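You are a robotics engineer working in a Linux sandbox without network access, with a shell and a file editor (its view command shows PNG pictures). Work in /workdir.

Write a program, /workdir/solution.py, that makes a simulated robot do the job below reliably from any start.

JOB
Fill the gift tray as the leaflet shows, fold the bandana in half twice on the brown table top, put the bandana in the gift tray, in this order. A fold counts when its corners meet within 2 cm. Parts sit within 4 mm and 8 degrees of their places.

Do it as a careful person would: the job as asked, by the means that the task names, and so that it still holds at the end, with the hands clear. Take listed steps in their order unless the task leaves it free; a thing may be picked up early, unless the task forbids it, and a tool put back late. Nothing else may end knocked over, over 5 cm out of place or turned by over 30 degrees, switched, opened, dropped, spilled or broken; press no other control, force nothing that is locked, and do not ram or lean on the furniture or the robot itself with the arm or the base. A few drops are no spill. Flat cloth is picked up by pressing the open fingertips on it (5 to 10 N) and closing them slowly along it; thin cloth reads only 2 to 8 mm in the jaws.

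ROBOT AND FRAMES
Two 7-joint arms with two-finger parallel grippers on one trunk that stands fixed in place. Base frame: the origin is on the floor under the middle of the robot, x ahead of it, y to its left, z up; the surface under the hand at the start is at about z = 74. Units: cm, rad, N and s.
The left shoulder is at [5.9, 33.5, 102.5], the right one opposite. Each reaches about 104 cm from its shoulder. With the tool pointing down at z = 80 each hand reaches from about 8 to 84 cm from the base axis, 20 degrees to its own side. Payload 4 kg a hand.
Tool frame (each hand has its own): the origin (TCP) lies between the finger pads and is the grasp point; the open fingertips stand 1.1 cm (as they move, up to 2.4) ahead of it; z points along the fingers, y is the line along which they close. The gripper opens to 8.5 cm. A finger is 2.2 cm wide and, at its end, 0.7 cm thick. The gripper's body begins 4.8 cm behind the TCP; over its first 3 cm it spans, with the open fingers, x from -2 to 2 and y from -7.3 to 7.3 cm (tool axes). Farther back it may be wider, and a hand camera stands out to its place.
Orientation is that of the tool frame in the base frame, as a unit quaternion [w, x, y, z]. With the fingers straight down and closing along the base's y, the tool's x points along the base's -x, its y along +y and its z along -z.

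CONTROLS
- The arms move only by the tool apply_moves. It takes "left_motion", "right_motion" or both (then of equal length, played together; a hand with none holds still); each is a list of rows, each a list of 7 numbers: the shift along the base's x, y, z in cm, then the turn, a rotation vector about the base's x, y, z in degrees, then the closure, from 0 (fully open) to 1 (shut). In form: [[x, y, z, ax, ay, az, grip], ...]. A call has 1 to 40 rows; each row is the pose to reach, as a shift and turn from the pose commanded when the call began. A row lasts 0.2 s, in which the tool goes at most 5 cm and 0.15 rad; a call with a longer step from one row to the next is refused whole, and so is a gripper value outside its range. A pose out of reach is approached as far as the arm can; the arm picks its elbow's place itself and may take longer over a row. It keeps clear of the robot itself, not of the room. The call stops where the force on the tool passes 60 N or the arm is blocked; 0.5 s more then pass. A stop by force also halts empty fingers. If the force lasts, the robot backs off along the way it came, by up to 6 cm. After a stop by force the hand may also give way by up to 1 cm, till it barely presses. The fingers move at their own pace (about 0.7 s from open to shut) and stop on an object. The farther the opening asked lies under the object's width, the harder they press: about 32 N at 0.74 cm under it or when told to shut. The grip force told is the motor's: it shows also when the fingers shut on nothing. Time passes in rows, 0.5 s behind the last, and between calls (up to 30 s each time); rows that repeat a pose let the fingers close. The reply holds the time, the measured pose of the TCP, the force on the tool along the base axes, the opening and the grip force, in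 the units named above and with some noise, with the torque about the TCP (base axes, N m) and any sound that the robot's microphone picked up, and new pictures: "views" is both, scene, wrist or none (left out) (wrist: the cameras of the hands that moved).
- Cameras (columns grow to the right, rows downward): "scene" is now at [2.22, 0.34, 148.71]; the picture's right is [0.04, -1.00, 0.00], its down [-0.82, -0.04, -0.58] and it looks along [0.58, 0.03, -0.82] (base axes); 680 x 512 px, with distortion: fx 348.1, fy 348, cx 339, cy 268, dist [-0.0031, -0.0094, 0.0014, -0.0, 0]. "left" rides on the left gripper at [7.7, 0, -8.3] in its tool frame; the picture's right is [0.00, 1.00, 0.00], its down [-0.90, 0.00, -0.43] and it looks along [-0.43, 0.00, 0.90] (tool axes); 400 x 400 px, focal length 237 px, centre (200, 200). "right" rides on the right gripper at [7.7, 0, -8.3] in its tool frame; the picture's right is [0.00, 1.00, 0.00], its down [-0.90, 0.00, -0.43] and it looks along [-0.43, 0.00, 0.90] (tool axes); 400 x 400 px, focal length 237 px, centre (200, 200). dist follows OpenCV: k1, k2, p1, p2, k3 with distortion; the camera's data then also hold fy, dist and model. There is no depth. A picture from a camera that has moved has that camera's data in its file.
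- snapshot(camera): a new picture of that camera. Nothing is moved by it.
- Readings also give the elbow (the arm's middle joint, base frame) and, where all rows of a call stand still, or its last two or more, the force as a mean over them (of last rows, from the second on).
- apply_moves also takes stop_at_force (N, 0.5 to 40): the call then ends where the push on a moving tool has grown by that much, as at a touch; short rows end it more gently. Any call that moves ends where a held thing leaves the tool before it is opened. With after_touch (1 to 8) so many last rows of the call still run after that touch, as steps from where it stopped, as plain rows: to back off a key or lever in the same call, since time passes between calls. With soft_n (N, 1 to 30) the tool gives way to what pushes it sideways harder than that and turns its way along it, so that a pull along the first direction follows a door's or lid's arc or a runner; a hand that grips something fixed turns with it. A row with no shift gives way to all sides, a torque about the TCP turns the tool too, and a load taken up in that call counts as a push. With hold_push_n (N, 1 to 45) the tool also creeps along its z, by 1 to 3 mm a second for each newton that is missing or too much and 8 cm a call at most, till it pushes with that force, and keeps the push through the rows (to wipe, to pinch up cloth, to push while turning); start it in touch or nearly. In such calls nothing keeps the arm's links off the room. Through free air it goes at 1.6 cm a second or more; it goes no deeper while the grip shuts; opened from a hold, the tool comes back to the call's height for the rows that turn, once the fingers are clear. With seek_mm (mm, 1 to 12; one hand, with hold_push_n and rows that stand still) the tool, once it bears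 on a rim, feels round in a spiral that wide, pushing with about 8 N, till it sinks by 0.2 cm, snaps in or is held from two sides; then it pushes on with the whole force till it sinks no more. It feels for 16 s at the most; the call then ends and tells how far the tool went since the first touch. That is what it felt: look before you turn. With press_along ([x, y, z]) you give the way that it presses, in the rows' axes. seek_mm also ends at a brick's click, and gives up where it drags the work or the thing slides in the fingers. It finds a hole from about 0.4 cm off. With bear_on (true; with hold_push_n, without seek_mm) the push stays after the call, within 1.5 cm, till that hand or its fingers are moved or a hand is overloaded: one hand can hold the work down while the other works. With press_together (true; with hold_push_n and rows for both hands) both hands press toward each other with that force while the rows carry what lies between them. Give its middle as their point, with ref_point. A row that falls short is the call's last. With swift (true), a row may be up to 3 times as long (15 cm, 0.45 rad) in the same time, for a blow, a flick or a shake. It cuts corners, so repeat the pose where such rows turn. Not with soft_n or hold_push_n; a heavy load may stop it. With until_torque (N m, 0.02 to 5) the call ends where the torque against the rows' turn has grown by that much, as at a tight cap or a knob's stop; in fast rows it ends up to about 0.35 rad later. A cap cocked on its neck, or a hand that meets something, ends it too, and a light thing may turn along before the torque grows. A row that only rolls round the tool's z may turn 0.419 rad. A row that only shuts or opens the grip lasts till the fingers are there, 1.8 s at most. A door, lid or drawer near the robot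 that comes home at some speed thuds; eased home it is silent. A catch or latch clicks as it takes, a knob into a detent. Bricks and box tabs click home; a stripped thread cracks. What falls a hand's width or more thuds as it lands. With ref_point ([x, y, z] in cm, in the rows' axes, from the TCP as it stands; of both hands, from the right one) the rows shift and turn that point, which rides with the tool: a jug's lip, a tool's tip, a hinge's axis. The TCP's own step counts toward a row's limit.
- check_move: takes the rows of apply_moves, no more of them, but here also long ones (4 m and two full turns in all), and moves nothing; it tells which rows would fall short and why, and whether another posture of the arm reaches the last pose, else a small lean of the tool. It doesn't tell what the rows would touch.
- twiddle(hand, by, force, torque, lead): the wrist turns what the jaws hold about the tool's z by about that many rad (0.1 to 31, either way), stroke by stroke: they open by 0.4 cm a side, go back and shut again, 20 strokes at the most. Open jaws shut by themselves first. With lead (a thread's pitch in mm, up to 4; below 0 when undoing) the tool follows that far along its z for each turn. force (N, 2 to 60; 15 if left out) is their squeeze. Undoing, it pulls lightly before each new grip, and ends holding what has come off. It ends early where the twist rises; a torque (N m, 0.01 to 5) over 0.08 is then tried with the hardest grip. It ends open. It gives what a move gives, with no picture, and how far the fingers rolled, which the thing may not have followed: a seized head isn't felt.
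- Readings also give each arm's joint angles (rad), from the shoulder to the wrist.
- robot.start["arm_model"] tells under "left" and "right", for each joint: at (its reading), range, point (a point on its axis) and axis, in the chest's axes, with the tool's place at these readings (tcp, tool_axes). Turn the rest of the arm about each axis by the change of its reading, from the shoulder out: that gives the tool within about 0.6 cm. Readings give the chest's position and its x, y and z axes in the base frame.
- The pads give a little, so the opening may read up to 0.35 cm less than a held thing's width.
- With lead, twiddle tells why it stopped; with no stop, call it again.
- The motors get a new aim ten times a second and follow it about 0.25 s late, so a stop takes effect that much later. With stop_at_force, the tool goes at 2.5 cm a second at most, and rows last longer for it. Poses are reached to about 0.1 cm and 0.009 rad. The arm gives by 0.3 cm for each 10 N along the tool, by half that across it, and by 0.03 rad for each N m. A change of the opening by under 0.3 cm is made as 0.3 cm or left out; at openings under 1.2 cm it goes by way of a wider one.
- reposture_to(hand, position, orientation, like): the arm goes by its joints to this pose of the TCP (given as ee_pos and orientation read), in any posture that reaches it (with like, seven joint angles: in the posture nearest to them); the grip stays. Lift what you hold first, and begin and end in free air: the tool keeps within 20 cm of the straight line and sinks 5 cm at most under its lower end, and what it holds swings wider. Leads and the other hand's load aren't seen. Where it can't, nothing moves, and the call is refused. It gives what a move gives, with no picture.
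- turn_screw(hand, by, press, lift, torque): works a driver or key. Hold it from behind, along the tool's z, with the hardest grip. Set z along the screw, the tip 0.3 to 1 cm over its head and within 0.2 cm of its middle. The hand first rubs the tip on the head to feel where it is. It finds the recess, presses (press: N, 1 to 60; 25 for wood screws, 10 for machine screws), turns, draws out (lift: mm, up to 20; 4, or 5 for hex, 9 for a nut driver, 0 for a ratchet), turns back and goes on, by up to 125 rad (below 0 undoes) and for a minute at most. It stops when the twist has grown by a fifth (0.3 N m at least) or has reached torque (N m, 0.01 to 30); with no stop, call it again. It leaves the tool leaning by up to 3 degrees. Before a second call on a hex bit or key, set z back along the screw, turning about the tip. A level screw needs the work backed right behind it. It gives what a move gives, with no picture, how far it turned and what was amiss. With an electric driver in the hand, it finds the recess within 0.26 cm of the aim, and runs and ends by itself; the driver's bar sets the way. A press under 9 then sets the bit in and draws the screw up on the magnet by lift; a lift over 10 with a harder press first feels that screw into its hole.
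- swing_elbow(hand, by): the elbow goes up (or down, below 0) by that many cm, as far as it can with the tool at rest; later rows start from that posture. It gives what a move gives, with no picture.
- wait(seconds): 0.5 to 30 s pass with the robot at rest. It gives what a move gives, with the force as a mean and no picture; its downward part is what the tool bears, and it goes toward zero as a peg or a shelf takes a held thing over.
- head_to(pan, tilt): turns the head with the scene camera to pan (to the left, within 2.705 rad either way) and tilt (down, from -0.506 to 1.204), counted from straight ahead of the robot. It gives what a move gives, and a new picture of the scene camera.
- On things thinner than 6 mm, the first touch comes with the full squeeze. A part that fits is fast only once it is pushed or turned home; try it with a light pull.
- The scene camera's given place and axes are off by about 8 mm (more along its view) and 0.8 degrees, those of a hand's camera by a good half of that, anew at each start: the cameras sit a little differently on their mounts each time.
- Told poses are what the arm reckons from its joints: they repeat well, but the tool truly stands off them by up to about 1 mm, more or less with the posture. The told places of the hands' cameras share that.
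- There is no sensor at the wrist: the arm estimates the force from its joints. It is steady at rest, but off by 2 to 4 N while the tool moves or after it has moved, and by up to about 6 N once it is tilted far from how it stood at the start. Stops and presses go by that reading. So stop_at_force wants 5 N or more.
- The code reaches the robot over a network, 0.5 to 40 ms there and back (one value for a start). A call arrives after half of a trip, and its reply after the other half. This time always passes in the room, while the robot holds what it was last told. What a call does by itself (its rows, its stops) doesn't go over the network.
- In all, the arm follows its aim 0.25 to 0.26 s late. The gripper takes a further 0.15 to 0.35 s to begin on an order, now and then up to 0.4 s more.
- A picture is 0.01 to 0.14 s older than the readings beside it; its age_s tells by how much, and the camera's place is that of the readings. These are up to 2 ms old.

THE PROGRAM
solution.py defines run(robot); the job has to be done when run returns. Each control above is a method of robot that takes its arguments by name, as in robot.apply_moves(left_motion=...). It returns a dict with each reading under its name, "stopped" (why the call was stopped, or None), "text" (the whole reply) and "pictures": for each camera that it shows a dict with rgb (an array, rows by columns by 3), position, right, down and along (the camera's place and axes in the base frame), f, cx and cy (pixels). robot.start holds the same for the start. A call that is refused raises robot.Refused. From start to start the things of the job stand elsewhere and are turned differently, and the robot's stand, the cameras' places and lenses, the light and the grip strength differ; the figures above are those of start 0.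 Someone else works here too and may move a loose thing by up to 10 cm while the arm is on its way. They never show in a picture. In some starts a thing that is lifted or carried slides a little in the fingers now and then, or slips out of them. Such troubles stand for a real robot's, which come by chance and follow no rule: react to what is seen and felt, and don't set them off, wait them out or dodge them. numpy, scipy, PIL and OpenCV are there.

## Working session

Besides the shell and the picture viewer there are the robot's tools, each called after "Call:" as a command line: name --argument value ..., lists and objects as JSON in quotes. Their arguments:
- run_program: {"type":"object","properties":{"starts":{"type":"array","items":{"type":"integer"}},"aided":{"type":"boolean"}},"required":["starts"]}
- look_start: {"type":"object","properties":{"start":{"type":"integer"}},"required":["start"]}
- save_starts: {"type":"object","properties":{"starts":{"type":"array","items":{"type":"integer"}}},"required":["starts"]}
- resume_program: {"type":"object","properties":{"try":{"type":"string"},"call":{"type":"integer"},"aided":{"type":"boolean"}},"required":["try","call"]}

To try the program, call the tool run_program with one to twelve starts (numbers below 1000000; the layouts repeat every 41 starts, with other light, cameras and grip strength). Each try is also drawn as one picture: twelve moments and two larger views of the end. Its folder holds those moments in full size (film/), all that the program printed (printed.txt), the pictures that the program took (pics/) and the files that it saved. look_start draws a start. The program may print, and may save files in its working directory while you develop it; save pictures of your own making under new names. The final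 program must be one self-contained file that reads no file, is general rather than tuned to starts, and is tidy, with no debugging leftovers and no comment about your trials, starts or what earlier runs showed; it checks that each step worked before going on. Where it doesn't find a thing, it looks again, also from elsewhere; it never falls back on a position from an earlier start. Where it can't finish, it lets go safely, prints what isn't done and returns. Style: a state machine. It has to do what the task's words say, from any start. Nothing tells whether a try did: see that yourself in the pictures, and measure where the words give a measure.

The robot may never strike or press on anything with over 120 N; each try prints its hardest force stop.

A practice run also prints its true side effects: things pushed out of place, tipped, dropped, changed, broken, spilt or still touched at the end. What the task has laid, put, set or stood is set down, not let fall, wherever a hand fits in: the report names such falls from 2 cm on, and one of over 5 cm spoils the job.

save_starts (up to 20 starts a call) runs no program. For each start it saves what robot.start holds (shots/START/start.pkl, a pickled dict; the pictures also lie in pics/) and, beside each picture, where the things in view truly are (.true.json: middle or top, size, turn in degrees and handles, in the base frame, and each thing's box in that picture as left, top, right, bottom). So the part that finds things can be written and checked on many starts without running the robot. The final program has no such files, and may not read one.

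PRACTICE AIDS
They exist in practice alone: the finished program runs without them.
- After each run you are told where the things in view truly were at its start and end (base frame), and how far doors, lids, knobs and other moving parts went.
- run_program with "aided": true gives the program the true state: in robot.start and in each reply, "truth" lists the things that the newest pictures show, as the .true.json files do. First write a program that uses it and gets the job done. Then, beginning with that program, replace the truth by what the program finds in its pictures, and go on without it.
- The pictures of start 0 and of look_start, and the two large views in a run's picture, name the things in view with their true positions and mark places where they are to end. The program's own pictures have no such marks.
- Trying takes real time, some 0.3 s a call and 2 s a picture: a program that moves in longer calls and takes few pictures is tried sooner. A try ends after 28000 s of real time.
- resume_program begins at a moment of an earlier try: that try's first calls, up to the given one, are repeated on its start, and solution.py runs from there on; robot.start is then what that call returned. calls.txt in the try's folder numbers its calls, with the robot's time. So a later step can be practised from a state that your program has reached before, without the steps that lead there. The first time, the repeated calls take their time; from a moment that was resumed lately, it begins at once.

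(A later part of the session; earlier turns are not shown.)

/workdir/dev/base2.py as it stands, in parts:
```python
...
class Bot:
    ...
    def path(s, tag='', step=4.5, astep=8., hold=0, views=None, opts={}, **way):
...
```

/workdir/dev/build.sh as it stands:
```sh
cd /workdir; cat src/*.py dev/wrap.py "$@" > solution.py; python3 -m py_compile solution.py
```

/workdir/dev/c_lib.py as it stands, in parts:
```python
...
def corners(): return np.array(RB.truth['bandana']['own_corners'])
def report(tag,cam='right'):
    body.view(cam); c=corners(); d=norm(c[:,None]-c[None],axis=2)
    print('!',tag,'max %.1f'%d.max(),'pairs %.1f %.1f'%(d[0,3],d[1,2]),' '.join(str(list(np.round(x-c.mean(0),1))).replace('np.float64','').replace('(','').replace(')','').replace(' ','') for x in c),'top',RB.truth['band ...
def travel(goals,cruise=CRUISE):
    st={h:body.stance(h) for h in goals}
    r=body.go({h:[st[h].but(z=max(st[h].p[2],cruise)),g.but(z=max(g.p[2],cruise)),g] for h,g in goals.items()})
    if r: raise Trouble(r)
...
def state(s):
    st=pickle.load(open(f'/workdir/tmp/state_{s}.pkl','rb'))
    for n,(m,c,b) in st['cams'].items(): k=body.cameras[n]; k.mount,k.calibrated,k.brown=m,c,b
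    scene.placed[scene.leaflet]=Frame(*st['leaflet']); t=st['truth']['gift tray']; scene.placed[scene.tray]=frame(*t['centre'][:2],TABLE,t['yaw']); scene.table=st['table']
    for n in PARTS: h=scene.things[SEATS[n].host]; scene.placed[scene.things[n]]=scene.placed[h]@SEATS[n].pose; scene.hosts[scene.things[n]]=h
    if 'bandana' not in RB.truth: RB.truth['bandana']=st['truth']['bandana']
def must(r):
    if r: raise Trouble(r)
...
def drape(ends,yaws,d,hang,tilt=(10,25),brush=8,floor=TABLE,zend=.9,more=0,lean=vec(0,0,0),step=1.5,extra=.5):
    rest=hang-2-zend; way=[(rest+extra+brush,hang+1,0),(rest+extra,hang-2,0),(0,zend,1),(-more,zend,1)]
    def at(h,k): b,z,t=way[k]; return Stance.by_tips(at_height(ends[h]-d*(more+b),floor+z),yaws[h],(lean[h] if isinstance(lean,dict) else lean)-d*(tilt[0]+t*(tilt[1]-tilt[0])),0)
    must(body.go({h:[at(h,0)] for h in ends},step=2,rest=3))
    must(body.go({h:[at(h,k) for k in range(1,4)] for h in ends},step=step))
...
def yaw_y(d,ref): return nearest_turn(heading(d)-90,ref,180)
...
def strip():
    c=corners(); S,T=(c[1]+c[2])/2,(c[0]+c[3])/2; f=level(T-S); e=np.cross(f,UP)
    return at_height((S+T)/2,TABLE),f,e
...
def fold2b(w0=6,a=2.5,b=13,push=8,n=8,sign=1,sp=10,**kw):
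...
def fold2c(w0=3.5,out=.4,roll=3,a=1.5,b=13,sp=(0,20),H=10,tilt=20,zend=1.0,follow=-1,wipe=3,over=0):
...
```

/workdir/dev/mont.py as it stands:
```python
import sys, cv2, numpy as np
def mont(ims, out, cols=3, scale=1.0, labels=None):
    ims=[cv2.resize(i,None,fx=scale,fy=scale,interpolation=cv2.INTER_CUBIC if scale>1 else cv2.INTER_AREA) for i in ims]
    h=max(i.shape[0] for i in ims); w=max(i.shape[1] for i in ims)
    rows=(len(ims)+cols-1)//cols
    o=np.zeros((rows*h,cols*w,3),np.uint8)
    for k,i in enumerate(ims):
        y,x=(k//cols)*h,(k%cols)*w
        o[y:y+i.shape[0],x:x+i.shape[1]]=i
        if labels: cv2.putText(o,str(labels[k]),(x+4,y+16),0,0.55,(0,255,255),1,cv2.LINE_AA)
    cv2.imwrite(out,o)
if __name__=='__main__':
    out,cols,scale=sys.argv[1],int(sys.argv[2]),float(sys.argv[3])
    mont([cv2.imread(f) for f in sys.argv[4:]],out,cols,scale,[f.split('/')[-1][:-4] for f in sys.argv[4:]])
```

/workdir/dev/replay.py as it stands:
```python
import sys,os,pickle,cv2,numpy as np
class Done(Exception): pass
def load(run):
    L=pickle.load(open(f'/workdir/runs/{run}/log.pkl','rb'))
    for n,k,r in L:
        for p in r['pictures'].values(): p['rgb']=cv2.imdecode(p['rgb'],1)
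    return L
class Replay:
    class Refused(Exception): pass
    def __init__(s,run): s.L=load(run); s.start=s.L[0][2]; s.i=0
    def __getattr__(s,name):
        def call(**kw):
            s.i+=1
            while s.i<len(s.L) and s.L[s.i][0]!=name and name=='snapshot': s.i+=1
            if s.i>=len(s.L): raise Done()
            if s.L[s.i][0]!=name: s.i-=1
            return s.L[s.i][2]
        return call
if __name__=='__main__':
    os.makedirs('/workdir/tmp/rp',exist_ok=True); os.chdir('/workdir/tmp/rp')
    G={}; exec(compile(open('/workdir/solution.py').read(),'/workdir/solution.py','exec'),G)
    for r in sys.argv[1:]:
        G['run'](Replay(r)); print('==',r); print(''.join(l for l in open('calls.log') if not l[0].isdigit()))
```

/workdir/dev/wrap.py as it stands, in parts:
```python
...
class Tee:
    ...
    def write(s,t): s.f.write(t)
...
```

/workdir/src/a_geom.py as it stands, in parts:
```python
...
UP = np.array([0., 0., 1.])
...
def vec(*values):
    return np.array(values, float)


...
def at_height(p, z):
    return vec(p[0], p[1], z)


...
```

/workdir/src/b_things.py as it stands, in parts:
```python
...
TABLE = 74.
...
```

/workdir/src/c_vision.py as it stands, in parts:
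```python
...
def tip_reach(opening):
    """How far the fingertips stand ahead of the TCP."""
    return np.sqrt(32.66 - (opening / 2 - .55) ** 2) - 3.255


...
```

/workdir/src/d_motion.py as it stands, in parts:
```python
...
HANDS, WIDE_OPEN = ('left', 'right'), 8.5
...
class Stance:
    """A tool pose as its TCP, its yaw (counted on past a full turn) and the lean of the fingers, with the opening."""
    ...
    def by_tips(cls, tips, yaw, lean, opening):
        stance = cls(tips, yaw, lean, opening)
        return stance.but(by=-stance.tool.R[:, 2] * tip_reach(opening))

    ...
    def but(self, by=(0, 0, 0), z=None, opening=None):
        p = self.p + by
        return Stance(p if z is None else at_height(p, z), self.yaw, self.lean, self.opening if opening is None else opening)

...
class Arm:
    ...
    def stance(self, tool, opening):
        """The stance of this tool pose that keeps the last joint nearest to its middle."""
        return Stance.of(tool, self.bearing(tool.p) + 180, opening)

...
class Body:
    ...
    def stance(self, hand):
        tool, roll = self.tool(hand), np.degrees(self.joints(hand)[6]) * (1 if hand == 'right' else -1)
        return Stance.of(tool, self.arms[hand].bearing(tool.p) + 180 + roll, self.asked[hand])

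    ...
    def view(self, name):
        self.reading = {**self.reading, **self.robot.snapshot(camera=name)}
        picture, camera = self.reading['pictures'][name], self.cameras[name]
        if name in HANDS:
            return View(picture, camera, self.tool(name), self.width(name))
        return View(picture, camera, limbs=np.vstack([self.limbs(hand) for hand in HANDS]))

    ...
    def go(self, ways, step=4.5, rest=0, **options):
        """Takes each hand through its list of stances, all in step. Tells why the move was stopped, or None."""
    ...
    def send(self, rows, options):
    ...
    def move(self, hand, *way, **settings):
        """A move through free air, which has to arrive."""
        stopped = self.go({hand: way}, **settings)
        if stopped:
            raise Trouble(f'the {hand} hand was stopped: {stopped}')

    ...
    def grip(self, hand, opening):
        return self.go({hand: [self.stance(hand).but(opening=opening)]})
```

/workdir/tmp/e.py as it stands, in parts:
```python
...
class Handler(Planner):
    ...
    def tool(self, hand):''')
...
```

```bash
cd /workdir && cat >> dev/c_lib.py <<'EOF'
def fold2d(w0=5,a=4,inb=.9,p0=35,p1=-45,H=11,zend=1.2,over=0,hand='right',side=0):
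    """one hand, closing across the strip"""
    c=corners(); m,f,e=strip(); f=-f; pair=c[[0,3]]; p=pair[np.argmax(pair@f)]; p=at_height(p+e*((pair@e).min()-p@e-a)+f*inb,TABLE+.2+1.1*np.sin(np.radians(abs(p0))))
    Y=yaw_y(e,90); s=Stance.by_tips(p,Y,f*p0,w0)
    body.move('right',Stance(at_height(p+f*16,92),Y))
    travel(dict(right=s.but(by=2*UP)),85); body.move('right',s.but(by=.6*UP)); s=body.stance('right')
    rows=[s]*3+[s.but(opening=w0*(1-t)) for t in np.linspace(0,1,8)[1:]]
    body.send(dict(right=rows+rows[-1:]*2),dict(hold_push_n=8,press_along=[0,0,-1])); report('pinch')
    c=corners(); T=c[[1,2]].mean(0); S=body.tool('right')((0,0,tip_reach(0))); D=f*((T-S)@f-2*inb+over)+e*((T-S)@e-a+side)
    def arc(t): return Stance.by_tips(S+D*(1-np.cos(np.pi*t))/2+UP*(H*np.sin(np.pi*t)+zend*t),Y,f*(p0+(p1-p0)*min(1,1.6*t)),0)
    must(body.go(dict(right=[arc(t) for t in np.linspace(.05,.5,10)]),step=2)); report('top'); body.view('scene')
    must(body.go(dict(right=[arc(t) for t in np.linspace(.55,1,10)]),step=2)); report('laid'); body.view('scene')
    body.grip('right',w0); report('open'); s=body.stance('right')
    body.move('right',s.but(by=-5*s.tool.R[:,2]),step=1); 
    body.move('right',Stance(at_height(corners().mean(0)+(-6,4,0),90),Y)); report('fold2'); body.view('scene')
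EOF
sh dev/build.sh dev/c_lib.py; cat > tmp/queue.txt <<'EOF'
state(3);RB.head_to(pan=.1,tilt=1.0);fold2c(w0=5,out=-1.1,roll=0,follow=0,wipe=5)
state(3);RB.head_to(pan=.1,tilt=1.0);fold2d()
EOF
cat dev/snaps.py; ls runs 2>/dev/null | tail -3; ls
```

```text
import sys,os; sys.path.insert(0,'/workdir/dev')
from replay import *
run=sys.argv[1]; L=load(run); cols=int(sys.argv[2]); sc=float(sys.argv[3]); ims=[]
a,b=(int(x) for x in sys.argv[4].split(':')) if len(sys.argv)>4 else (0,9999)
for i,(n,k,r) in enumerate(L):
    if n=='snapshot' and a<=i<b:
        for p in r['pictures'].values():
            im=cv2.resize(p['rgb'][:,:,::-1],(int(400*sc),int(400*sc)),interpolation=cv2.INTER_AREA if sc<1 else cv2.INTER_CUBIC); cv2.putText(im,str(i),(5,15),0,.5,(255,255,255),1); ims.append(im)
while len(ims)%cols: ims.append(ims[0]*0)
cv2.imwrite('/workdir/tmp/m.png',np.vstack([np.hstack(ims[i:i+cols]) for i in range(0,len(ims),cols)]))
024_start3
025_start3
026_start3
__pycache__
dev
pics
runs
shots
solution.py
src
start0
tmp
```

Call:
resume_program --try "019_start3" --call 209 --aided true

```text
start 3: the program ran to its end; ended at 407 s after 18 calls; force stops 0; side effects: none; picture: runs/027_start3/film.png
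truly, at the start (base frame, cm): gift tray middle [53.8, -55.0, 75.5], turned 113.0 degrees; divider bar middle [66.0, -17.8, 75.8], turned -89.0 degrees; velvet insert middle [73.2, -14.7, 77.3], turned 86.0 degrees; yellow miniature middle [43.3, -34.6, 76.5], turned -137.0 degrees; green miniature middle [50.1, -20.1, 76.5], turned -103.0 degrees; blue miniature middle [50.8, -27.3, 76.5], turned -113.0 degrees; pink miniature middle [54.1, -16.8, 76.5], turned 137.0 degrees; hand cream pot middle [56.7, -23.3, 75.6], turned 67.0 degrees; gold scarf ring middle [56.0, -31.5, 74.7], turned -102.0 degrees; silver scarf ring middle [60.9, -17.7, 74.7], turned 17.0 degrees; bandana middle [53.4, 17.0, 74.2], its own corners [[33.7, 28.6, 74.2], [41.2, -2.3, 74.1], [73.1, 4.5, 74.3], [65.8, 36.7, 74.1]], 94% lying open; brown table top top [70.5, -13.0, 74.0], turned -90.0 degrees; gift tray top [57.3, -53.5, 74.4], turned 113.0 degrees
truly, at the end (base frame, cm): gift tray middle [53.5, -55.5, 75.5], turned 113.0 degrees; divider bar middle [47.3, -58.1, 76.2], turned -67.0 degrees; velvet insert middle [43.5, -59.6, 77.7], turned 113.0 degrees; yellow miniature middle [46.6, -67.2, 79.1], turned 113.0 degrees; green miniature middle [45.4, -64.3, 79.1], turned 112.0 degrees; blue miniature middle [44.3, -61.5, 79.1], turned 113.0 degrees; pink miniature middle [43.1, -58.5, 79.1], turned 113.0 degrees; bandana middle [49.8, 1.2, 74.5], its own corners [[57.4, 1.3, 75.0], [57.5, -6.5, 74.2], [57.5, -6.9, 74.5], [58.0, -0.3, 75.9]], 25% lying open; brown table top top [70.5, -13.0, 74.0], turned -90.0 degrees
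ok
! job state(3);RB.head_to(pan=.1,tilt=1.0);fold2c(w0=5,out=-1.1,roll=0,follow=0,wipe=5)
! pinch max 30.3 pairs 1.0 0.5 [-0.2,15.3,-0.2] [0.1,-14.6,-0.1] [0.1,-15.0,0.2] [0.2,14.4,0.0] top 76.4 w 0.91 0.81
! top max 20.9 pairs 1.9 0.5 [-0.4,9.4,3.1] [0.1,-9.2,-4.2] [0.1,-9.6,-3.9] [0.0,9.4,5.0] top 86.3 w 0.91 0.73
! laid max 9.2 pairs 1.3 0.5 [-0.2,4.8,0.2] [-0.1,-4.0,-0.4] [-0.1,-4.4,-0.1] [0.3,3.6,0.3] top 77.4 w 0.91 0.73
! open max 9.3 pairs 1.4 0.5 [-0.2,4.8,0.1] [-0.2,-4.1,-0.5] [-0.2,-4.5,-0.2] [0.7,3.8,0.6] top 77.8 w 2.52 2.52
! fold2 max 8.2 pairs 1.9 0.5 [-0.2,4.4,0.1] [-0.1,-3.4,-0.7] [-0.1,-3.8,-0.4] [0.4,2.8,1.0] top 76.5 w 2.52 2.52
```

Call:
resume_program --try "019_start3" --call 209 --aided true

```text
start 3: the program ran to its end; ended at 376 s after 3 calls; force stops 0; side effects: none; picture: runs/028_start3/film.png
truly, at the start (base frame, cm): gift tray middle [53.8, -55.0, 75.5], turned 113.0 degrees; divider bar middle [66.0, -17.8, 75.8], turned -89.0 degrees; velvet insert middle [73.2, -14.7, 77.3], turned 86.0 degrees; yellow miniature middle [43.3, -34.6, 76.5], turned -137.0 degrees; green miniature middle [50.1, -20.1, 76.5], turned -103.0 degrees; blue miniature middle [50.8, -27.3, 76.5], turned -113.0 degrees; pink miniature middle [54.1, -16.8, 76.5], turned 137.0 degrees; hand cream pot middle [56.7, -23.3, 75.6], turned 67.0 degrees; gold scarf ring middle [56.0, -31.5, 74.7], turned -102.0 degrees; silver scarf ring middle [60.9, -17.7, 74.7], turned 17.0 degrees; bandana middle [53.4, 17.0, 74.2], its own corners [[33.7, 28.6, 74.2], [41.2, -2.3, 74.1], [73.1, 4.5, 74.3], [65.8, 36.7, 74.1]], 94% lying open; brown table top top [70.5, -13.0, 74.0], turned -90.0 degrees; gift tray top [57.3, -53.5, 74.4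], turned 113.0 degrees
truly, at the end (base frame, cm): gift tray middle [53.5, -55.5, 75.5], turned 113.0 degrees; divider bar middle [47.3, -58.1, 76.2], turned -67.0 degrees; velvet insert middle [43.5, -59.6, 77.7], turned 113.0 degrees; yellow miniature middle [46.6, -67.2, 79.1], turned 113.0 degrees; green miniature middle [45.4, -64.3, 79.1], turned 112.0 degrees; blue miniature middle [44.3, -61.5, 79.1], turned 113.0 degrees; pink miniature middle [43.1, -58.5, 79.1], turned 113.0 degrees; hand cream pot middle [41.6, -55.2, 78.2], turned 121.0 degrees; gold scarf ring middle [40.3, -51.9, 78.9], turned -102.0 degrees; silver scarf ring middle [40.3, -52.0, 80.4], turned 15.0 degrees; bandana middle [49.4, 8.1, 74.3], its own corners [[57.0, 24.9, 74.1], [57.0, -8.4, 74.2], [57.1, -9.0, 74.5], [57.5, 24.5, 74.3]], 49% lying open; gift tray top [57.0, -54.0, 74.4], turned 113.0 degrees
<run_path>.Trouble: the arm fell short
! job state(3);RB.head_to(pan=.1,tilt=1.0);fold2d()
```

```bash
cd /workdir && cat runs/027_start3/calls.log | cut -c1-230; cat runs/028_start3/calls.log | cut -c1-200 | head -5; python3 dev/snaps.py 027_start3 3 1
```

```text
! job state(3);RB.head_to(pan=.1,tilt=1.0);fold2c(w0=5,out=-1.1,roll=0,follow=0,wipe=5)
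1 head_ t371.4 r3 pan=0.1 tilt=1.0 
2 apply t376.0 r6  r[20] [44.25  1.82 91.99] F[-1.6, -0.3, 0.6] w8.53 g0.1 q[-0.5  1.1  0.2] 
3 apply t380.1 r9  r[14] [40.82  5.41 92.02] F[-1.1, 0.9, 0.9] w8.53 g0.0 q[-0.9  1.2  1.8] 
4 apply t384.4 r12  l[15] [55.49 21.29 78.32] F[-0.4, 1.1, 0.4] w5.04 g0.0 q[0.3 0.8 0.1] r[15] [43.24 21.38 78.62] F[-0.5, 1.3, 0.4] w4.97 g0.0 q[-0.6  1.1  1.4] 
5 apply t385.2 r14  l[1] [55.53 21.4  76.91] F[-0.1, 1.1, 0.4] w5.04 g0.0 q[0.3 0.8 0.1] r[1] [43.32 21.43 77.23] F[-0.8, 0.5, 0.0] w4.97 g0.1 q[-0.6  1.1  1.4] 
6 apply t390.5 r33 hold_push_n=8 l[11] [55.62 21.24 76.6 ] F[-1.5, -0.5, 8.8] w0.91 g37.7 q[0.3 0.7 0.1] r[11] [43.75 21.6  76.81] F[-1.2, 1.7, 7.2] w0.81 g31.9 q[-0.6  1.   1.4] 
7 snaps t0.0 r33 camera=right 
! pinch max 30.3 pairs 1.0 0.5 [-0.2,15.3,-0.2] [0.1,-14.6,-0.1] [0.1,-15.0,0.2] [0.2,14.4,0.0] top 76.4 w 0.91 0.81
8 apply t393.3 r43  l[10] [55.61 10.03 86.61] F[0.5, 1.5, -0.3] w0.91 g37.6 q[ 0.5  1.2 -0.3] r[10] [43.85 10.08 86.68] F[-1.2, 0.6, 1.1] w0.73 g30.1 q[-0.7  0.8  1.4] 
9 snaps t0.0 r45 camera=right 
! top max 20.9 pairs 1.9 0.5 [-0.4,9.4,3.1] [0.1,-9.2,-4.2] [0.1,-9.6,-3.9] [0.0,9.4,5.0] top 86.3 w 0.91 0.73
10 apply t396.0 r55  l[10] [56.03 -1.4  77.47] F[0.1, -0.1, 0.6] w0.91 g37.3 q[ 0.5  1.4 -0.6] r[10] [44.18 -0.95 77.66] F[-1.1, 0.1, 0.6] w0.73 g30.6 q[-0.7  0.4  0.5] 
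11 snaps t0.0 r56 camera=right 
! laid max 9.2 pairs 1.3 0.5 [-0.2,4.8,0.2] [-0.1,-4.0,-0.4] [-0.1,-4.4,-0.1] [0.3,3.6,0.3] top 77.4 w 0.91 0.73
12 apply t397.2 r60  l[1] [56.03 -1.38 77.45] F[0.2, 0.1, 0.1] w2.52 g0.1 q[ 0.5  1.4 -0.6] r[1] [44.18 -0.97 77.65] F[-1.4, 0.5, 0.1] w2.52 g0.0 q[-0.7  0.4  0.5] 
13 snaps t0.0 r61 camera=right 
! open max 9.3 pairs 1.4 0.5 [-0.2,4.8,0.1] [-0.2,-4.1,-0.5] [-0.2,-4.5,-0.2] [0.7,3.8,0.6] top 77.8 w 2.52 2.52
14 apply t402.2 r69  l[21] [56.15  1.63 87.51] F[-0.6, -0.7, 0.0] w2.52 g0.1 q[ 0.5  1.5 -0.5] r[21] [44.23  1.97 87.7 ] F[-1.3, -0.8, -1.1] w2.52 g0.0 q[ 0.4 -0.3  0.3] 
15 snaps t0.0 r70 camera=right 
! fold2 max 8.2 pairs 1.9 0.5 [-0.2,4.4,0.1] [-0.1,-3.4,-0.7] [-0.1,-3.8,-0.4] [0.4,2.8,1.0] top 76.5 w 2.52 2.52
16 apply t405.3 r74  l[11] [44.92 44.98 98.04] F[-1.4, 0.3, -0.7] w8.53 g0.1 q[0.6 1.1 0.5] 
17 apply t407.1 r76  r[5] [55.63  0.82 89.95] F[-1.8, 0.4, 0.9] w8.53 g0.0 q[ 0.6 -1.3 -0.3] 
18 snaps t0.0 r76 camera=right 
! job state(3);RB.head_to(pan=.1,tilt=1.0);fold2d()
1 head_ t371.4 r3 pan=0.1 tilt=1.0 
2 apply t373.4 r5  r[3] [52.94  7.52 92.17] F[-1.0, 1.2, -0.4] w8.53 g0.1 q[ 0.2  1.3 -2.2] 
3 apply t376.3 r9  r[9] [52.85 13.96 89.38] F[0.9, 0.6, 0.2] w6.71 g0.1 q[ 0.3  2.  -2.4] 
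Traceback (most recent call last):
```

View /workdir/tmp/m.png

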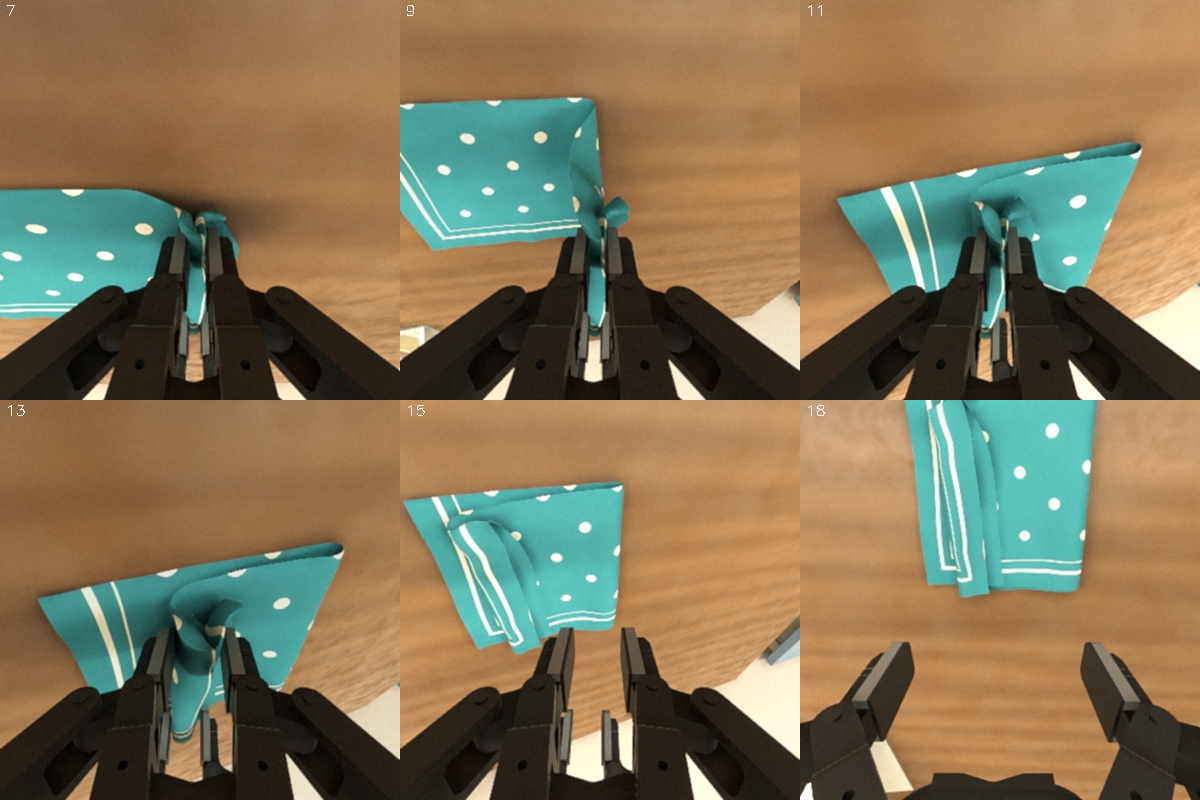

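```bash
cd /workdir && python3 - <<'EOF'
s=open('dev/c_lib.py').read()
i=s.index('def fold2d')
s=s[:i]+'''def fold2d(w0=5,a=4,inb=.9,p0=40,p1=-35,H=11,zend=1.2,over=0,h='left',side=0,ref=270):
    """one hand, closing across the strip"""
    c=corners(); m,f,e=strip(); f=-f; pair=c[[0,3]]; p=pair[np.argmax(pair@f)]; p=at_height(p+e*((pair@e).min()-p@e-a)+f*inb,TABLE+.2+1.1*np.sin(np.radians(abs(p0))))
    Y=yaw_y(e,ref); s=Stance.by_tips(p,Y,f*p0,w0)
    body.move('right',Stance((45,-25,95),180))
    travel({h:s.but(by=2*UP)},85); body.move(h,s.but(by=.6*UP)); s=body.stance(h)
    rows=[s]*3+[s.but(opening=w0*(1-t)) for t in np.linspace(0,1,8)[1:]]
    body.send({h:rows+rows[-1:]*2},dict(hold_push_n=8,press_along=[0,0,-1])); report('pinch',h)
    c=corners(); T=c[[1,2]].mean(0); S=body.tool(h)((0,0,tip_reach(0))); D=f*((T-S)@f-2*inb+over)+e*((T-S)@e-a+side)
    def arc(t): return Stance.by_tips(S+D*(1-np.cos(np.pi*t))/2+UP*(H*np.sin(np.pi*t)+zend*t),Y,f*(p0+(p1-p0)*min(1,1.6*t)),0)
    must(body.go({h:[arc(t) for t in np.linspace(.05,.5,10)]},step=2)); report('top',h); body.view('scene')
    must(body.go({h:[arc(t) for t in np.linspace(.55,1,10)]},step=2)); report('laid',h); body.view('scene')
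    body.grip(h,w0); report('open',h); s=body.stance(h)
    body.move(h,s.but(by=-5*s.tool.R[:,2]),step=1); 
    body.move(h,Stance(at_height(corners().mean(0)+(-6,4,0),90),Y)); report('fold2',h); body.view('scene')
'''
open('dev/c_lib.py','w').write(s)
EOF
sh dev/build.sh dev/c_lib.py; cat > tmp/queue.txt <<'EOF'
state(3);RB.head_to(pan=.1,tilt=1.0);fold2d()
state(3);RB.head_to(pan=.1,tilt=1.0);fold2b(w0=5,a=2,b=11.5,sp=12,more=3)
EOF
```

```text
(no output)
```

Call:
resume_program --try "019_start3" --call 209 --aided true

```text
start 3: the program ran to its end; ended at 389 s after 10 calls; force stops 0; side effects: bandana is still touched; picture: runs/029_start3/film.png
truly, at the start (base frame, cm): gift tray middle [53.8, -55.0, 75.5], turned 113.0 degrees; divider bar middle [66.0, -17.8, 75.8], turned -89.0 degrees; velvet insert middle [73.2, -14.7, 77.3], turned 86.0 degrees; yellow miniature middle [43.3, -34.6, 76.5], turned -137.0 degrees; green miniature middle [50.1, -20.1, 76.5], turned -103.0 degrees; blue miniature middle [50.8, -27.3, 76.5], turned -113.0 degrees; pink miniature middle [54.1, -16.8, 76.5], turned 137.0 degrees; hand cream pot middle [56.7, -23.3, 75.6], turned 67.0 degrees; gold scarf ring middle [56.0, -31.5, 74.7], turned -102.0 degrees; silver scarf ring middle [60.9, -17.7, 74.7], turned 17.0 degrees; bandana middle [53.4, 17.0, 74.2], its own corners [[33.7, 28.6, 74.2], [41.2, -2.3, 74.1], [73.1, 4.5, 74.3], [65.8, 36.7, 74.1]], 94% lying open; brown table top top [70.5, -13.0, 74.0], turned -90.0 degrees; gift tray top [57.3, -53.5, 74.4], turned 113.0 degrees
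truly, at the end (base frame, cm): gift tray middle [53.5, -55.5, 75.5], turned 113.0 degrees; divider bar middle [47.3, -58.1, 76.2], turned -67.0 degrees; velvet insert middle [43.5, -59.6, 77.7], turned 113.0 degrees; yellow miniature middle [46.6, -67.2, 79.1], turned 113.0 degrees; green miniature middle [45.4, -64.3, 79.1], turned 112.0 degrees; blue miniature middle [44.3, -61.5, 79.1], turned 113.0 degrees; pink miniature middle [43.1, -58.5, 79.1], turned 113.0 degrees; hand cream pot middle [41.6, -55.2, 78.2], turned 121.0 degrees; gold scarf ring middle [40.3, -51.9, 78.9], turned -102.0 degrees; silver scarf ring middle [40.3, -52.0, 80.4], turned 15.0 degrees; bandana middle [50.5, 3.1, 76.8], its own corners [[54.5, 5.9, 86.3], [56.8, -8.3, 74.2], [56.9, -8.9, 74.5], [55.0, 5.4, 85.8]], 27% lying open; gift tray top [57.0, -54.0, 74.4], turned 113.0 degrees
<run_path>.Trouble: the arm fell short
! job state(3);RB.head_to(pan=.1,tilt=1.0);fold2d()
! pinch max 33.7 pairs 0.7 0.7 [-0.9,16.8,-0.3] [0.8,-16.3,-0.2] [0.8,-16.9,0.1] [-0.7,16.4,0.3] top 76.2 w 0.36 8.53
! top max 23.6 pairs 1.0 0.6 [-1.4,10.4,5.8] [1.0,-9.8,-5.8] [1.1,-10.2,-5.5] [-0.8,9.6,5.5] top 87.5 w 0.31 8.53
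```

Call:
resume_program --try "019_start3" --call 209 --aided true

```text
start 3: the program ran to its end; ended at 405 s after 11 calls; force stops 0; side effects: bandana is still touched; picture: runs/030_start3/film.png
truly, at the start (base frame, cm): gift tray middle [53.8, -55.0, 75.5], turned 113.0 degrees; divider bar middle [66.0, -17.8, 75.8], turned -89.0 degrees; velvet insert middle [73.2, -14.7, 77.3], turned 86.0 degrees; yellow miniature middle [43.3, -34.6, 76.5], turned -137.0 degrees; green miniature middle [50.1, -20.1, 76.5], turned -103.0 degrees; blue miniature middle [50.8, -27.3, 76.5], turned -113.0 degrees; pink miniature middle [54.1, -16.8, 76.5], turned 137.0 degrees; hand cream pot middle [56.7, -23.3, 75.6], turned 67.0 degrees; gold scarf ring middle [56.0, -31.5, 74.7], turned -102.0 degrees; silver scarf ring middle [60.9, -17.7, 74.7], turned 17.0 degrees; bandana middle [53.4, 17.0, 74.2], its own corners [[33.7, 28.6, 74.2], [41.2, -2.3, 74.1], [73.1, 4.5, 74.3], [65.8, 36.7, 74.1]], 94% lying open; brown table top top [70.5, -13.0, 74.0], turned -90.0 degrees; gift tray top [57.3, -53.5, 74.4], turned 113.0 degrees
truly, at the end (base frame, cm): gift tray middle [53.5, -55.5, 75.5], turned 113.0 degrees; divider bar middle [47.3, -58.1, 76.2], turned -67.0 degrees; velvet insert middle [43.5, -59.6, 77.7], turned 113.0 degrees; pink miniature middle [43.1, -58.5, 79.1], turned 113.0 degrees; hand cream pot middle [41.6, -55.2, 78.2], turned 121.0 degrees; gold scarf ring middle [40.3, -51.9, 78.9], turned -102.0 degrees; silver scarf ring middle [40.3, -52.0, 80.4], turned 15.0 degrees; bandana middle [50.0, 3.3, 75.4], its own corners [[57.1, 11.9, 74.2], [58.2, 11.4, 74.1], [58.4, 9.9, 74.1], [57.8, 10.1, 74.6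]], 23% lying open; brown table top top [70.5, -13.0, 74.0], turned -90.0 degrees; gift tray top [57.0, -54.0, 74.4], turned 113.0 degrees
<run_path>.Trouble: the arm fell short
! job state(3);RB.head_to(pan=.1,tilt=1.0);fold2b(w0=5,a=2,b=11.5,sp=12,more=3)
! pinch max 30.5 pairs 1.8 0.6 [0.0,15.5,-0.1] [-0.5,-14.5,-0.1] [-0.6,-15.0,0.3] [1.0,14.0,-0.0] top 76.3 w 0.75 0.73
! hang max 4.6 pairs 2.6 1.1 [-0.8,2.0,-0.8] [0.2,-1.6,-0.8] [0.2,-2.3,0.1] [0.2,2.1,1.6] top 91.6 w 0.52 0.29
```

```bash
cd /workdir && cat runs/029_start3/calls.log | cut -c1-200 | head -16; cat runs/030_start3/calls.log | cut -c1-230| head -18; python3 dev/snaps.py 029_start3 3 1; cp tmp/m.png tmp/m1.png;  python3 dev/snaps.py 030_start3 3 1; python3 dev/mont.py tmp/m.png 1 1 tmp/m1.png tmp/m.png
```

```text
! job state(3);RB.head_to(pan=.1,tilt=1.0);fold2d()
1 head_ t371.4 r3 pan=0.1 tilt=1.0 
2 apply t374.4 r6  r[12] [ 45.01 -25.01  95.01] F[-1.6, 2.0, 0.5] w8.53 g0.1 q[-0.1  1.  -0.2] 
3 apply t377.9 r10  l[11] [53.02 25.06 78.56] F[-0.5, -0.3, 1.0] w4.99 g0.0 q[ 0.5  1.2 -0.5] 
4 apply t378.6 r11  l[1] [52.94 24.96 77.15] F[-1.7, -0.9, 1.4] w4.99 g0.1 q[ 0.5  1.2 -0.4] 
5 apply t382.8 r23 hold_push_n=8 press_along=[0, 0, -1] l[12] [52.98 24.98 76.69] F[-3.0, -0.5, 8.1] w0.36 g38.0 q[ 0.4  1.2 -0.4] 
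6 snaps t0.0 r24 camera=left 
! pinch max 33.7 pairs 0.7 0.7 [-0.9,16.8,-0.3] [0.8,-16.3,-0.2] [0.8,-16.9,0.1] [-0.7,16.4,0.3] top 76.2 w 0.36 8.53
7 apply t387.4 r40  l[20] [53.01  7.54 88.34] F[-1.6, 0.8, 0.2] w0.31 g37.9 q[ 1.   1.4 -1.8] 
8 snaps t0.0 r41 camera=left 
! top max 23.6 pairs 1.0 0.6 [-1.4,10.4,5.8] [1.0,-9.8,-5.8] [1.1,-10.2,-5.5] [-0.8,9.6,5.5] top 87.5 w 0.31 8.53
9 snaps t0.0 r42 camera=scene 
10 apply t389.3 r49  l[15] [52.99  1.25 87.71] F[-0.8, -0.1, -0.2] w0.31 g38.4 q[ 1.   1.7 -2. ] 
Traceback (most recent call last):
  File "solution.py", line 1402, in run
    try: (globals().get('exp') or _run)(LOG)
! job state(3);RB.head_to(pan=.1,tilt=1.0);fold2b(w0=5,a=2,b=11.5,sp=12,more=3)
1 head_ t371.3 r3 pan=0.1 tilt=1.0 
2 apply t376.7 r7  r[20] [45.19 -3.69 92.07] F[-0.4, 1.1, 0.9] w8.53 g0.1 q[-0.5  1.1  0.3] 
3 apply t380.0 r9  r[14] [42.59 -3.8  92.  ] F[-1.2, 0.7, 1.3] w8.53 g0.0 q[-1.   1.2  1.9] 
4 apply t384.2 r14  l[15] [55.62  7.99 78.35] F[0.6, 0.6, 0.7] w4.97 g0.0 q[ 0.3  1.2 -0.2] r[15] [45.23  7.99 78.31] F[-0.7, 1.4, 0.3] w4.97 g0.0 q[-0.7  0.9  1.5] 
5 apply t385.8 r18  l[1] [55.57  8.08 76.85] F[0.6, 0.9, -0.2] w4.97 g0.0 q[ 0.3  1.2 -0.2] r[1] [45.2   8.07 76.89] F[-0.8, 0.2, 1.0] w4.97 g0.0 q[-0.7  0.9  1.5] 
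6 apply t396.5 r60 hold_push_n=8 l[13] [55.51  7.98 76.84] F[-1.4, 0.3, 8.6] w0.75 g15.5 q[ 0.3  1.2 -0.2] r[13] [45.45  8.16 76.75] F[-0.4, 0.2, 7.7] w0.73 g13.7 q[-0.7  0.9  1.5] 
7 snaps t0.0 r62 camera=right 
! pinch max 30.5 pairs 1.8 0.6 [0.0,15.5,-0.1] [-0.5,-14.5,-0.1] [-0.6,-15.0,0.3] [1.0,14.0,-0.0] top 76.3 w 0.75 0.73
8 apply t398.7 r73  l[8] [55.27  8.1  91.89] F[-0.7, -0.2, -0.2] w0.52 g6.5 q[ 0.1  1.5 -0.4] r[8] [45.34  8.1  91.95] F[1.1, 1.3, -1.3] w0.29 g38.0 q[-0.8  1.2  1.7] 
9 snaps t0.0 r74 camera=right 
! hang max 4.6 pairs 2.6 1.1 [-0.8,2.0,-0.8] [0.2,-1.6,-0.8] [0.2,-2.3,0.1] [0.2,2.1,1.6] top 91.6 w 0.52 0.29
10 apply t400.7 r83  l[7] [55.65 14.79 91.99] F[-4.6, -0.2, 0.6] w0.52 g6.6 q[ 0.1  1.5 -0.4] r[7] [45.47 14.84 92.04] F[3.6, 0.3, -0.5] w0.29 g38.0 q[-0.9  1.   1.7] 
11 apply t404.6 r104  l[20] [55.49 -3.24 79.61] F[-6.7, 0.9, 0.0] w0.52 g7.3 q[ 0.1  2.  -0.7] r[20] [45.21 -3.67 79.2 ] F[5.0, 1.6, 0.2] w0.29 g38.0 q[-0.5  0.1  1.4] 
Traceback (most recent call last):
  File "solution.py", line 1402, in run
    try: (globals().get('exp') or _run)(LOG)
         ~~~~~~~~~~~~~~~~~~~~~~~~~~~~~~^^^^^
```

View /workdir/tmp/m.png

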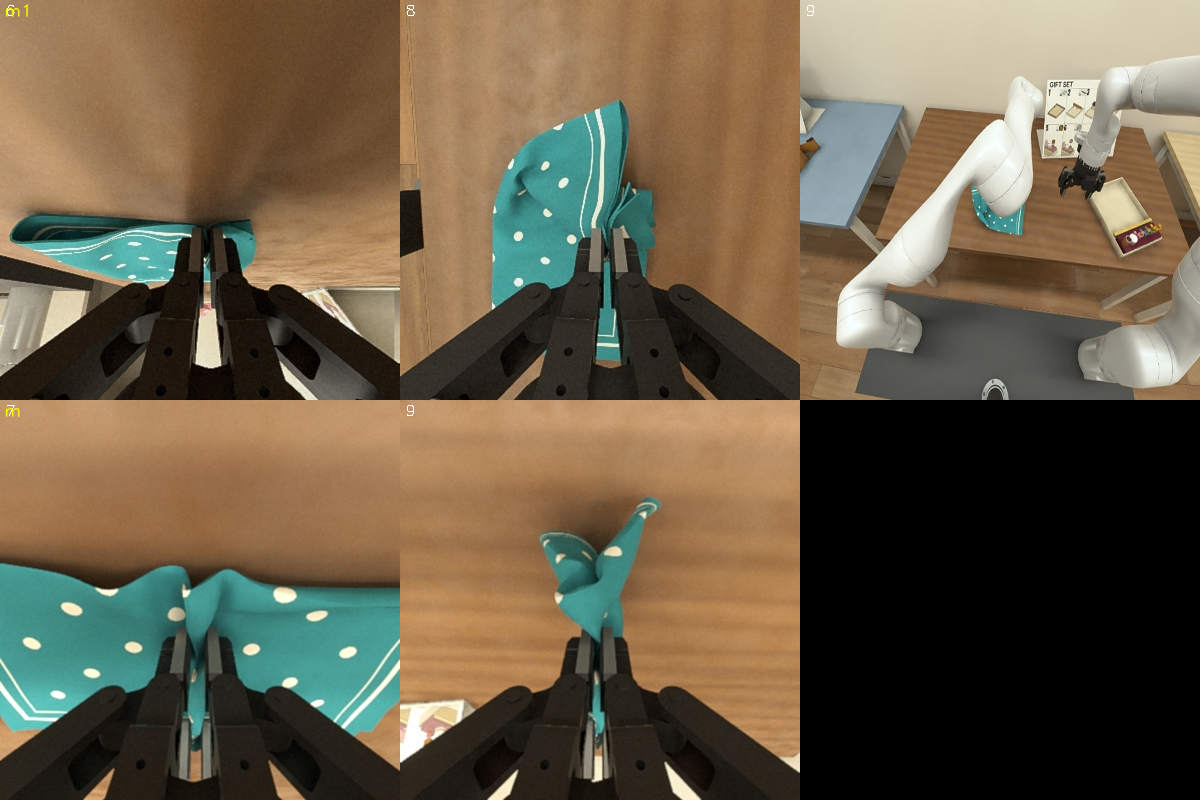

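```bash
cd /workdir && python3 - <<'EOF'
import sys; sys.path.insert(0,'dev')
from replay import *
import pickle
L=load('029_start3')
for i in (5,7,10): print(L[i][2]['left_joint angles'], L[i][2]['left_elbow'])
print(L[10][2]['text'][:500])
print(pickle.load(open('shots/0/start.pkl','rb'))['arm_model']['left']['range'])
L=load('030_start3'); print(L[11][2]['text'][:400]); print(L[11][2]['left_joint angles'])
EOF
```

```text
[0.03, 0.96, 0.445, 1.733, -1.162, 1.204, -0.431] [40.6, 32.6, 126.4]
[1.094, 0.977, 0.979, 1.225, -0.433, 1.386, -1.806] [22.9, 2.1, 125.6]
[1.082, 1.204, 0.981, 0.759, -0.365, 1.74, -2.011] [25.32, -1.48, 116.98]
time_s: 389.3
left_ee_pos: [52.99, 1.25, 87.71]
left_orientation: [-0.206, 0.68, 0.673, 0.205]
left_force: [-0.8, -0.1, -0.2]
left_moment: [0.15, -0.17, -0.29]
left_gripper_width: 0.31
left_grasp_force: 38.4
left_joint angles: [1.082, 1.204, 0.981, 0.759, -0.365, 1.74, -2.011]
left_elbow: [25.32, -1.48, 116.98]
left hand out of reach, approached as far as the arm can: row 6 (row 6: the arm would meet the other arm; short by 1.2 cm and 0.017 rad)
right_ee_pos: [44.98, -25.0, 94.97]
right_orientat
[[-3.05433, 3.05433], [-2.19911, 2.19911], [-3.05433, 3.05433], [0.03491, 2.53073], [-3.05433, 3.05433], [-2.04204, 2.04204], [-3.05433, 3.05433]]
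time_s: 404.6
left_ee_pos: [55.49, -3.24, 79.61]
left_orientation: [-0.188, 0.977, 0.0, -0.103]
left_force: [-6.7, 0.9, 0.0]
left_moment: [0.02, 0.06, -0.01]
left_gripper_width: 0.52
left_grasp_force: 7.3
left_joint angles: [0.707, 1.477, 0.11, 0.051, 0.058, 2.016, -0.66]
left_elbow: [38.2, 6.18, 106.39]
left hand out of reach, approached as far as the arm can: row 16 (row 16: joint 4, 6 at its en
[0.707, 1.477, 0.11, 0.051, 0.058, 2.016, -0.66]
```

```bash
cd /workdir && sed -i "s/body.move('right',Stance((45,-25,95),180))/body.move('right',Stance((35,-55,95),150))/" dev/c_lib.py && sh dev/build.sh dev/c_lib.py; cat > tmp/queue.txt <<'EOF'
state(3);RB.head_to(pan=.1,tilt=1.0);fold2d(p0=45,p1=-20)
EOF
```

```text
(no output)
```

Call:
resume_program --try "019_start3" --call 209 --aided true

```text
start 3: the program ran to its end; ended at 398 s after 18 calls; force stops 0; side effects: none; picture: runs/031_start3/film.png
truly, at the start (base frame, cm): gift tray middle [53.8, -55.0, 75.5], turned 113.0 degrees; divider bar middle [66.0, -17.8, 75.8], turned -89.0 degrees; velvet insert middle [73.2, -14.7, 77.3], turned 86.0 degrees; yellow miniature middle [43.3, -34.6, 76.5], turned -137.0 degrees; green miniature middle [50.1, -20.1, 76.5], turned -103.0 degrees; blue miniature middle [50.8, -27.3, 76.5], turned -113.0 degrees; pink miniature middle [54.1, -16.8, 76.5], turned 137.0 degrees; hand cream pot middle [56.7, -23.3, 75.6], turned 67.0 degrees; gold scarf ring middle [56.0, -31.5, 74.7], turned -102.0 degrees; silver scarf ring middle [60.9, -17.7, 74.7], turned 17.0 degrees; bandana middle [53.4, 17.0, 74.2], its own corners [[33.7, 28.6, 74.2], [41.2, -2.3, 74.1], [73.1, 4.5, 74.3], [65.8, 36.7, 74.1]], 94% lying open; brown table top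 top [70.5, -13.0, 74.0], turned -90.0 degrees; gift tray top [57.3, -53.5, 74.4], turned 113.0 degrees
truly, at the end (base frame, cm): gift tray middle [53.5, -55.5, 75.5], turned 113.0 degrees; divider bar middle [47.3, -58.1, 76.2], turned -67.0 degrees; velvet insert middle [43.5, -59.6, 77.7], turned 113.0 degrees; yellow miniature middle [46.6, -67.2, 79.1], turned 113.0 degrees; green miniature middle [45.4, -64.3, 79.1], turned 112.0 degrees; blue miniature middle [44.3, -61.5, 79.1], turned 113.0 degrees; pink miniature middle [43.1, -58.5, 79.1], turned 113.0 degrees; hand cream pot middle [41.6, -55.2, 78.2], turned 121.0 degrees; gold scarf ring middle [40.3, -51.9, 78.9], turned -102.0 degrees; silver scarf ring middle [40.3, -52.0, 80.4], turned 15.0 degrees; bandana middle [50.1, -1.5, 74.8], its own corners [[56.5, -4.4, 76.8], [57.0, -8.4, 74.1], [57.1, -9.0, 74.3], [58.1, -7.8, 78.3]], 22% lying open; brown table top top [70.5, -13.0, 74.0], turned -90.0 degrees; gift tray top [57.0, -54.0, 74.4], turned 113.0 degrees
ok
! job state(3);RB.head_to(pan=.1,tilt=1.0);fold2d(p0=45,p1=-20)
! pinch max 33.8 pairs 0.5 0.6 [-1.0,16.8,-0.2] [0.8,-16.4,-0.0] [0.9,-16.9,0.2] [-0.5,16.6,-0.0] top 76.3 w 0.83 8.53
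! top max 23.5 pairs 0.5 0.7 [-1.9,10.3,5.3] [1.7,-9.8,-5.5] [1.8,-10.4,-5.2] [-1.5,10.0,5.2] top 87.3 w 0.75 8.53
! laid max 6.1 pairs 0.5 0.6 [-1.2,2.6,1.0] [1.0,-2.2,-1.1] [1.1,-2.7,-0.8] [-1.0,2.2,1.0] top 77.6 w 0.75 8.53
! open max 5.3 pairs 1.9 0.5 [-0.6,2.6,1.1] [-0.1,-1.8,-1.2] [-0.0,-2.3,-1.0] [0.9,1.4,1.2] top 78.4 w 5.04 8.53
! fold2 max 5.3 pairs 4.0 0.6 [-0.7,3.0,0.9] [-0.2,-1.0,-1.8] [-0.1,-1.6,-1.6] [0.9,-0.4,2.4] top 78.6 w 8.53 8.53
```

```bash
cd /workdir && python3 dev/snaps.py 031_start3 4 .8; grep -v snaps runs/031_start3/calls.log | cut -c1-150 | tail -12
```

```text
4 apply t379.4 r9  l[1] [52.95 25.18 77.08] F[0.0, -0.5, 0.3] w4.99 g0.1 q[ 0.4  1.3 -0.4] 
5 apply t384.1 r21 hold_push_n=8 press_along=[0, 0, -1] l[12] [53.12 25.21 76.56] F[0.7, -0.1, 8.4] w0.83 g38.0 q[ 0.4  1.3 -0.4] 
! pinch max 33.8 pairs 0.5 0.6 [-1.0,16.8,-0.2] [0.8,-16.4,-0.0] [0.9,-16.9,0.2] [-0.5,16.6,-0.0] top 76.3 w 0.83 8.53
7 apply t388.6 r35  l[19] [52.93  7.97 88.49] F[-0.2, -0.1, -0.1] w0.75 g36.4 q[ 0.9  1.2 -1.7] 
! top max 23.5 pairs 0.5 0.7 [-1.9,10.3,5.3] [1.7,-9.8,-5.5] [1.8,-10.4,-5.2] [-1.5,10.0,5.2] top 87.3 w 0.75 8.53
10 apply t392.3 r48  l[15] [53.09 -7.66 78.32] F[0.5, 1.0, -0.1] w0.75 g35.9 q[ 0.8  1.6 -2.1] 
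! laid max 6.1 pairs 0.5 0.6 [-1.2,2.6,1.0] [1.0,-2.2,-1.1] [1.1,-2.7,-0.8] [-1.0,2.2,1.0] top 77.6 w 0.75 8.53
13 apply t394.3 r54  l[1] [53.02 -7.68 78.27] F[0.3, 0.3, -0.9] w5.04 g0.0 q[ 0.8  1.6 -2.1] 
! open max 5.3 pairs 1.9 0.5 [-0.6,2.6,1.1] [-0.1,-1.8,-1.2] [-0.0,-2.3,-1.0] [0.9,1.4,1.2] top 78.4 w 5.04 8.53
15 apply t395.9 r59  l[5] [53.   -9.36 83.07] F[-0.2, 0.5, -0.7] w5.04 g0.0 q[ 0.8  1.7 -2.2] 
16 apply t397.4 r61  l[4] [51.09 -3.47 89.94] F[-1.5, 0.5, -2.3] w8.53 g0.1 q[ 0.8  1.3 -1.8] 
! fold2 max 5.3 pairs 4.0 0.6 [-0.7,3.0,0.9] [-0.2,-1.0,-1.8] [-0.1,-1.6,-1.6] [0.9,-0.4,2.4] top 78.6 w 8.53 8.53
```

View /workdir/tmp/m.png

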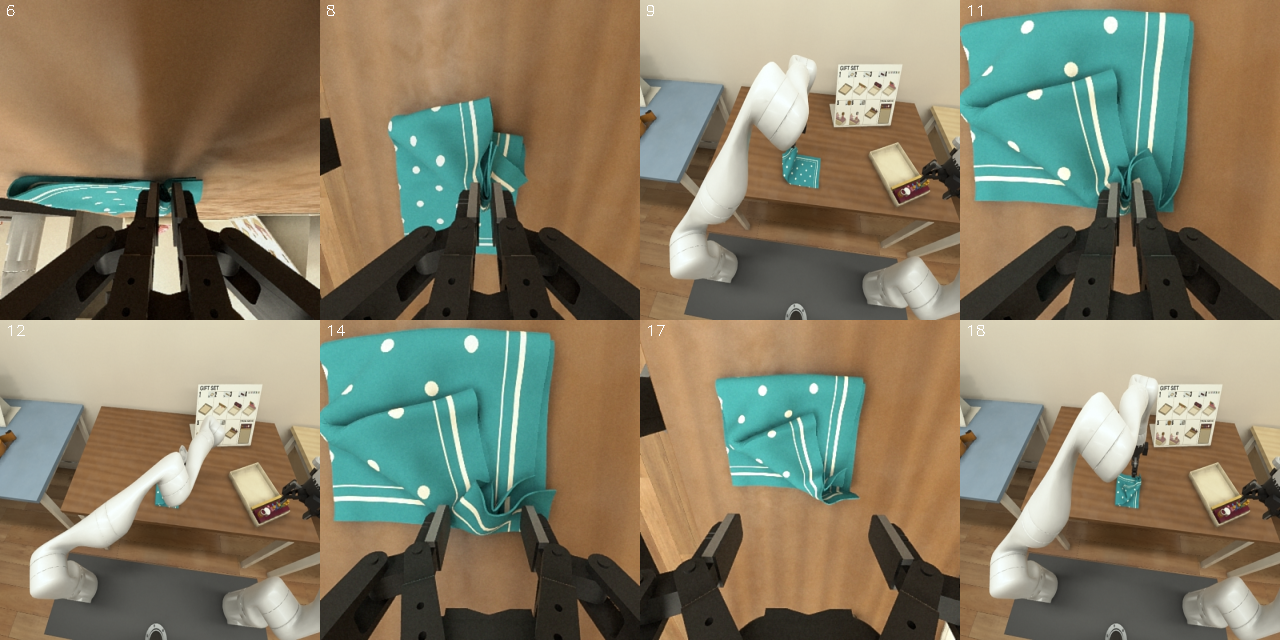

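```bash
cd /workdir && cat >> dev/c_lib.py <<'EOF'
def pinch1(h,s,shift=vec(0,0,0),push=8,n=7):
    travel({h:s.but(by=2*UP)},85); body.move(h,s.but(by=.6*UP)); s=body.stance(h)
    rows=[s]*3+[s.but(opening=s.opening*(1-t),by=shift*t) for t in np.linspace(0,1,n+1)[1:]]
    body.send({h:rows+rows[-1:]*2},dict(hold_push_n=push))
def tips(h): return body.tool(h)((0,0,tip_reach(0)))
def fold2e(w0=4,a=.9,wc=4,b=12.5,fol=1,ln=28,sign=-1,end=12,hang=16,**kw):
    m,f,e=strip(); Y=dict(left=yaw_y(e,270),right=yaw_y(e,90)); c=corners(); m=m+e*((c@e).min()-m@e)
    body.move('left',Stance((45,45,98),Y['left']))
    pinch1('right',Stance.by_tips(m-e*(b+wc/2)+UP*.1,Y['right'],(0,0),wc),e*wc/2); report('crease')
    body.move('right',Stance.by_tips(tips('right')+UP*.5,Y['right'],e*ln,0))
    pinch1('left',Stance.by_tips(m-e*(a+w0/2)+UP*.2,Y['left'],(0,0),w0),-e*fol*w0/2); report('pinch','left')
    P={h:at_height(tips(h),TABLE) for h in HANDS}; LN=dict(left=e*0,right=e*ln)
    must(body.go({h:[body.stance(h).but(by=17*UP)] for h in P},step=2)); report('hang','left'); body.view('scene')
    d=-f*sign
    drape({h:P[h]+d*end for h in P},Y,d,hang,lean=LN,**kw); report('laid','left')
    must(body.go({h:[body.stance(h).but(opening=3.5)] for h in P})); report('open','left')
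    must(body.go({h:[body.stance(h).but(by=-6*body.tool(h).R[:,2]),body.stance(h).but(by=-14*body.tool(h).R[:,2])] for h in P})); report('fold2','left'); body.view('scene')
EOF
sh dev/build.sh dev/c_lib.py; cat > tmp/queue.txt <<'EOF'
state(3);RB.head_to(pan=.1,tilt=1.0);fold2e()
EOF
```

```text
(no output)
```

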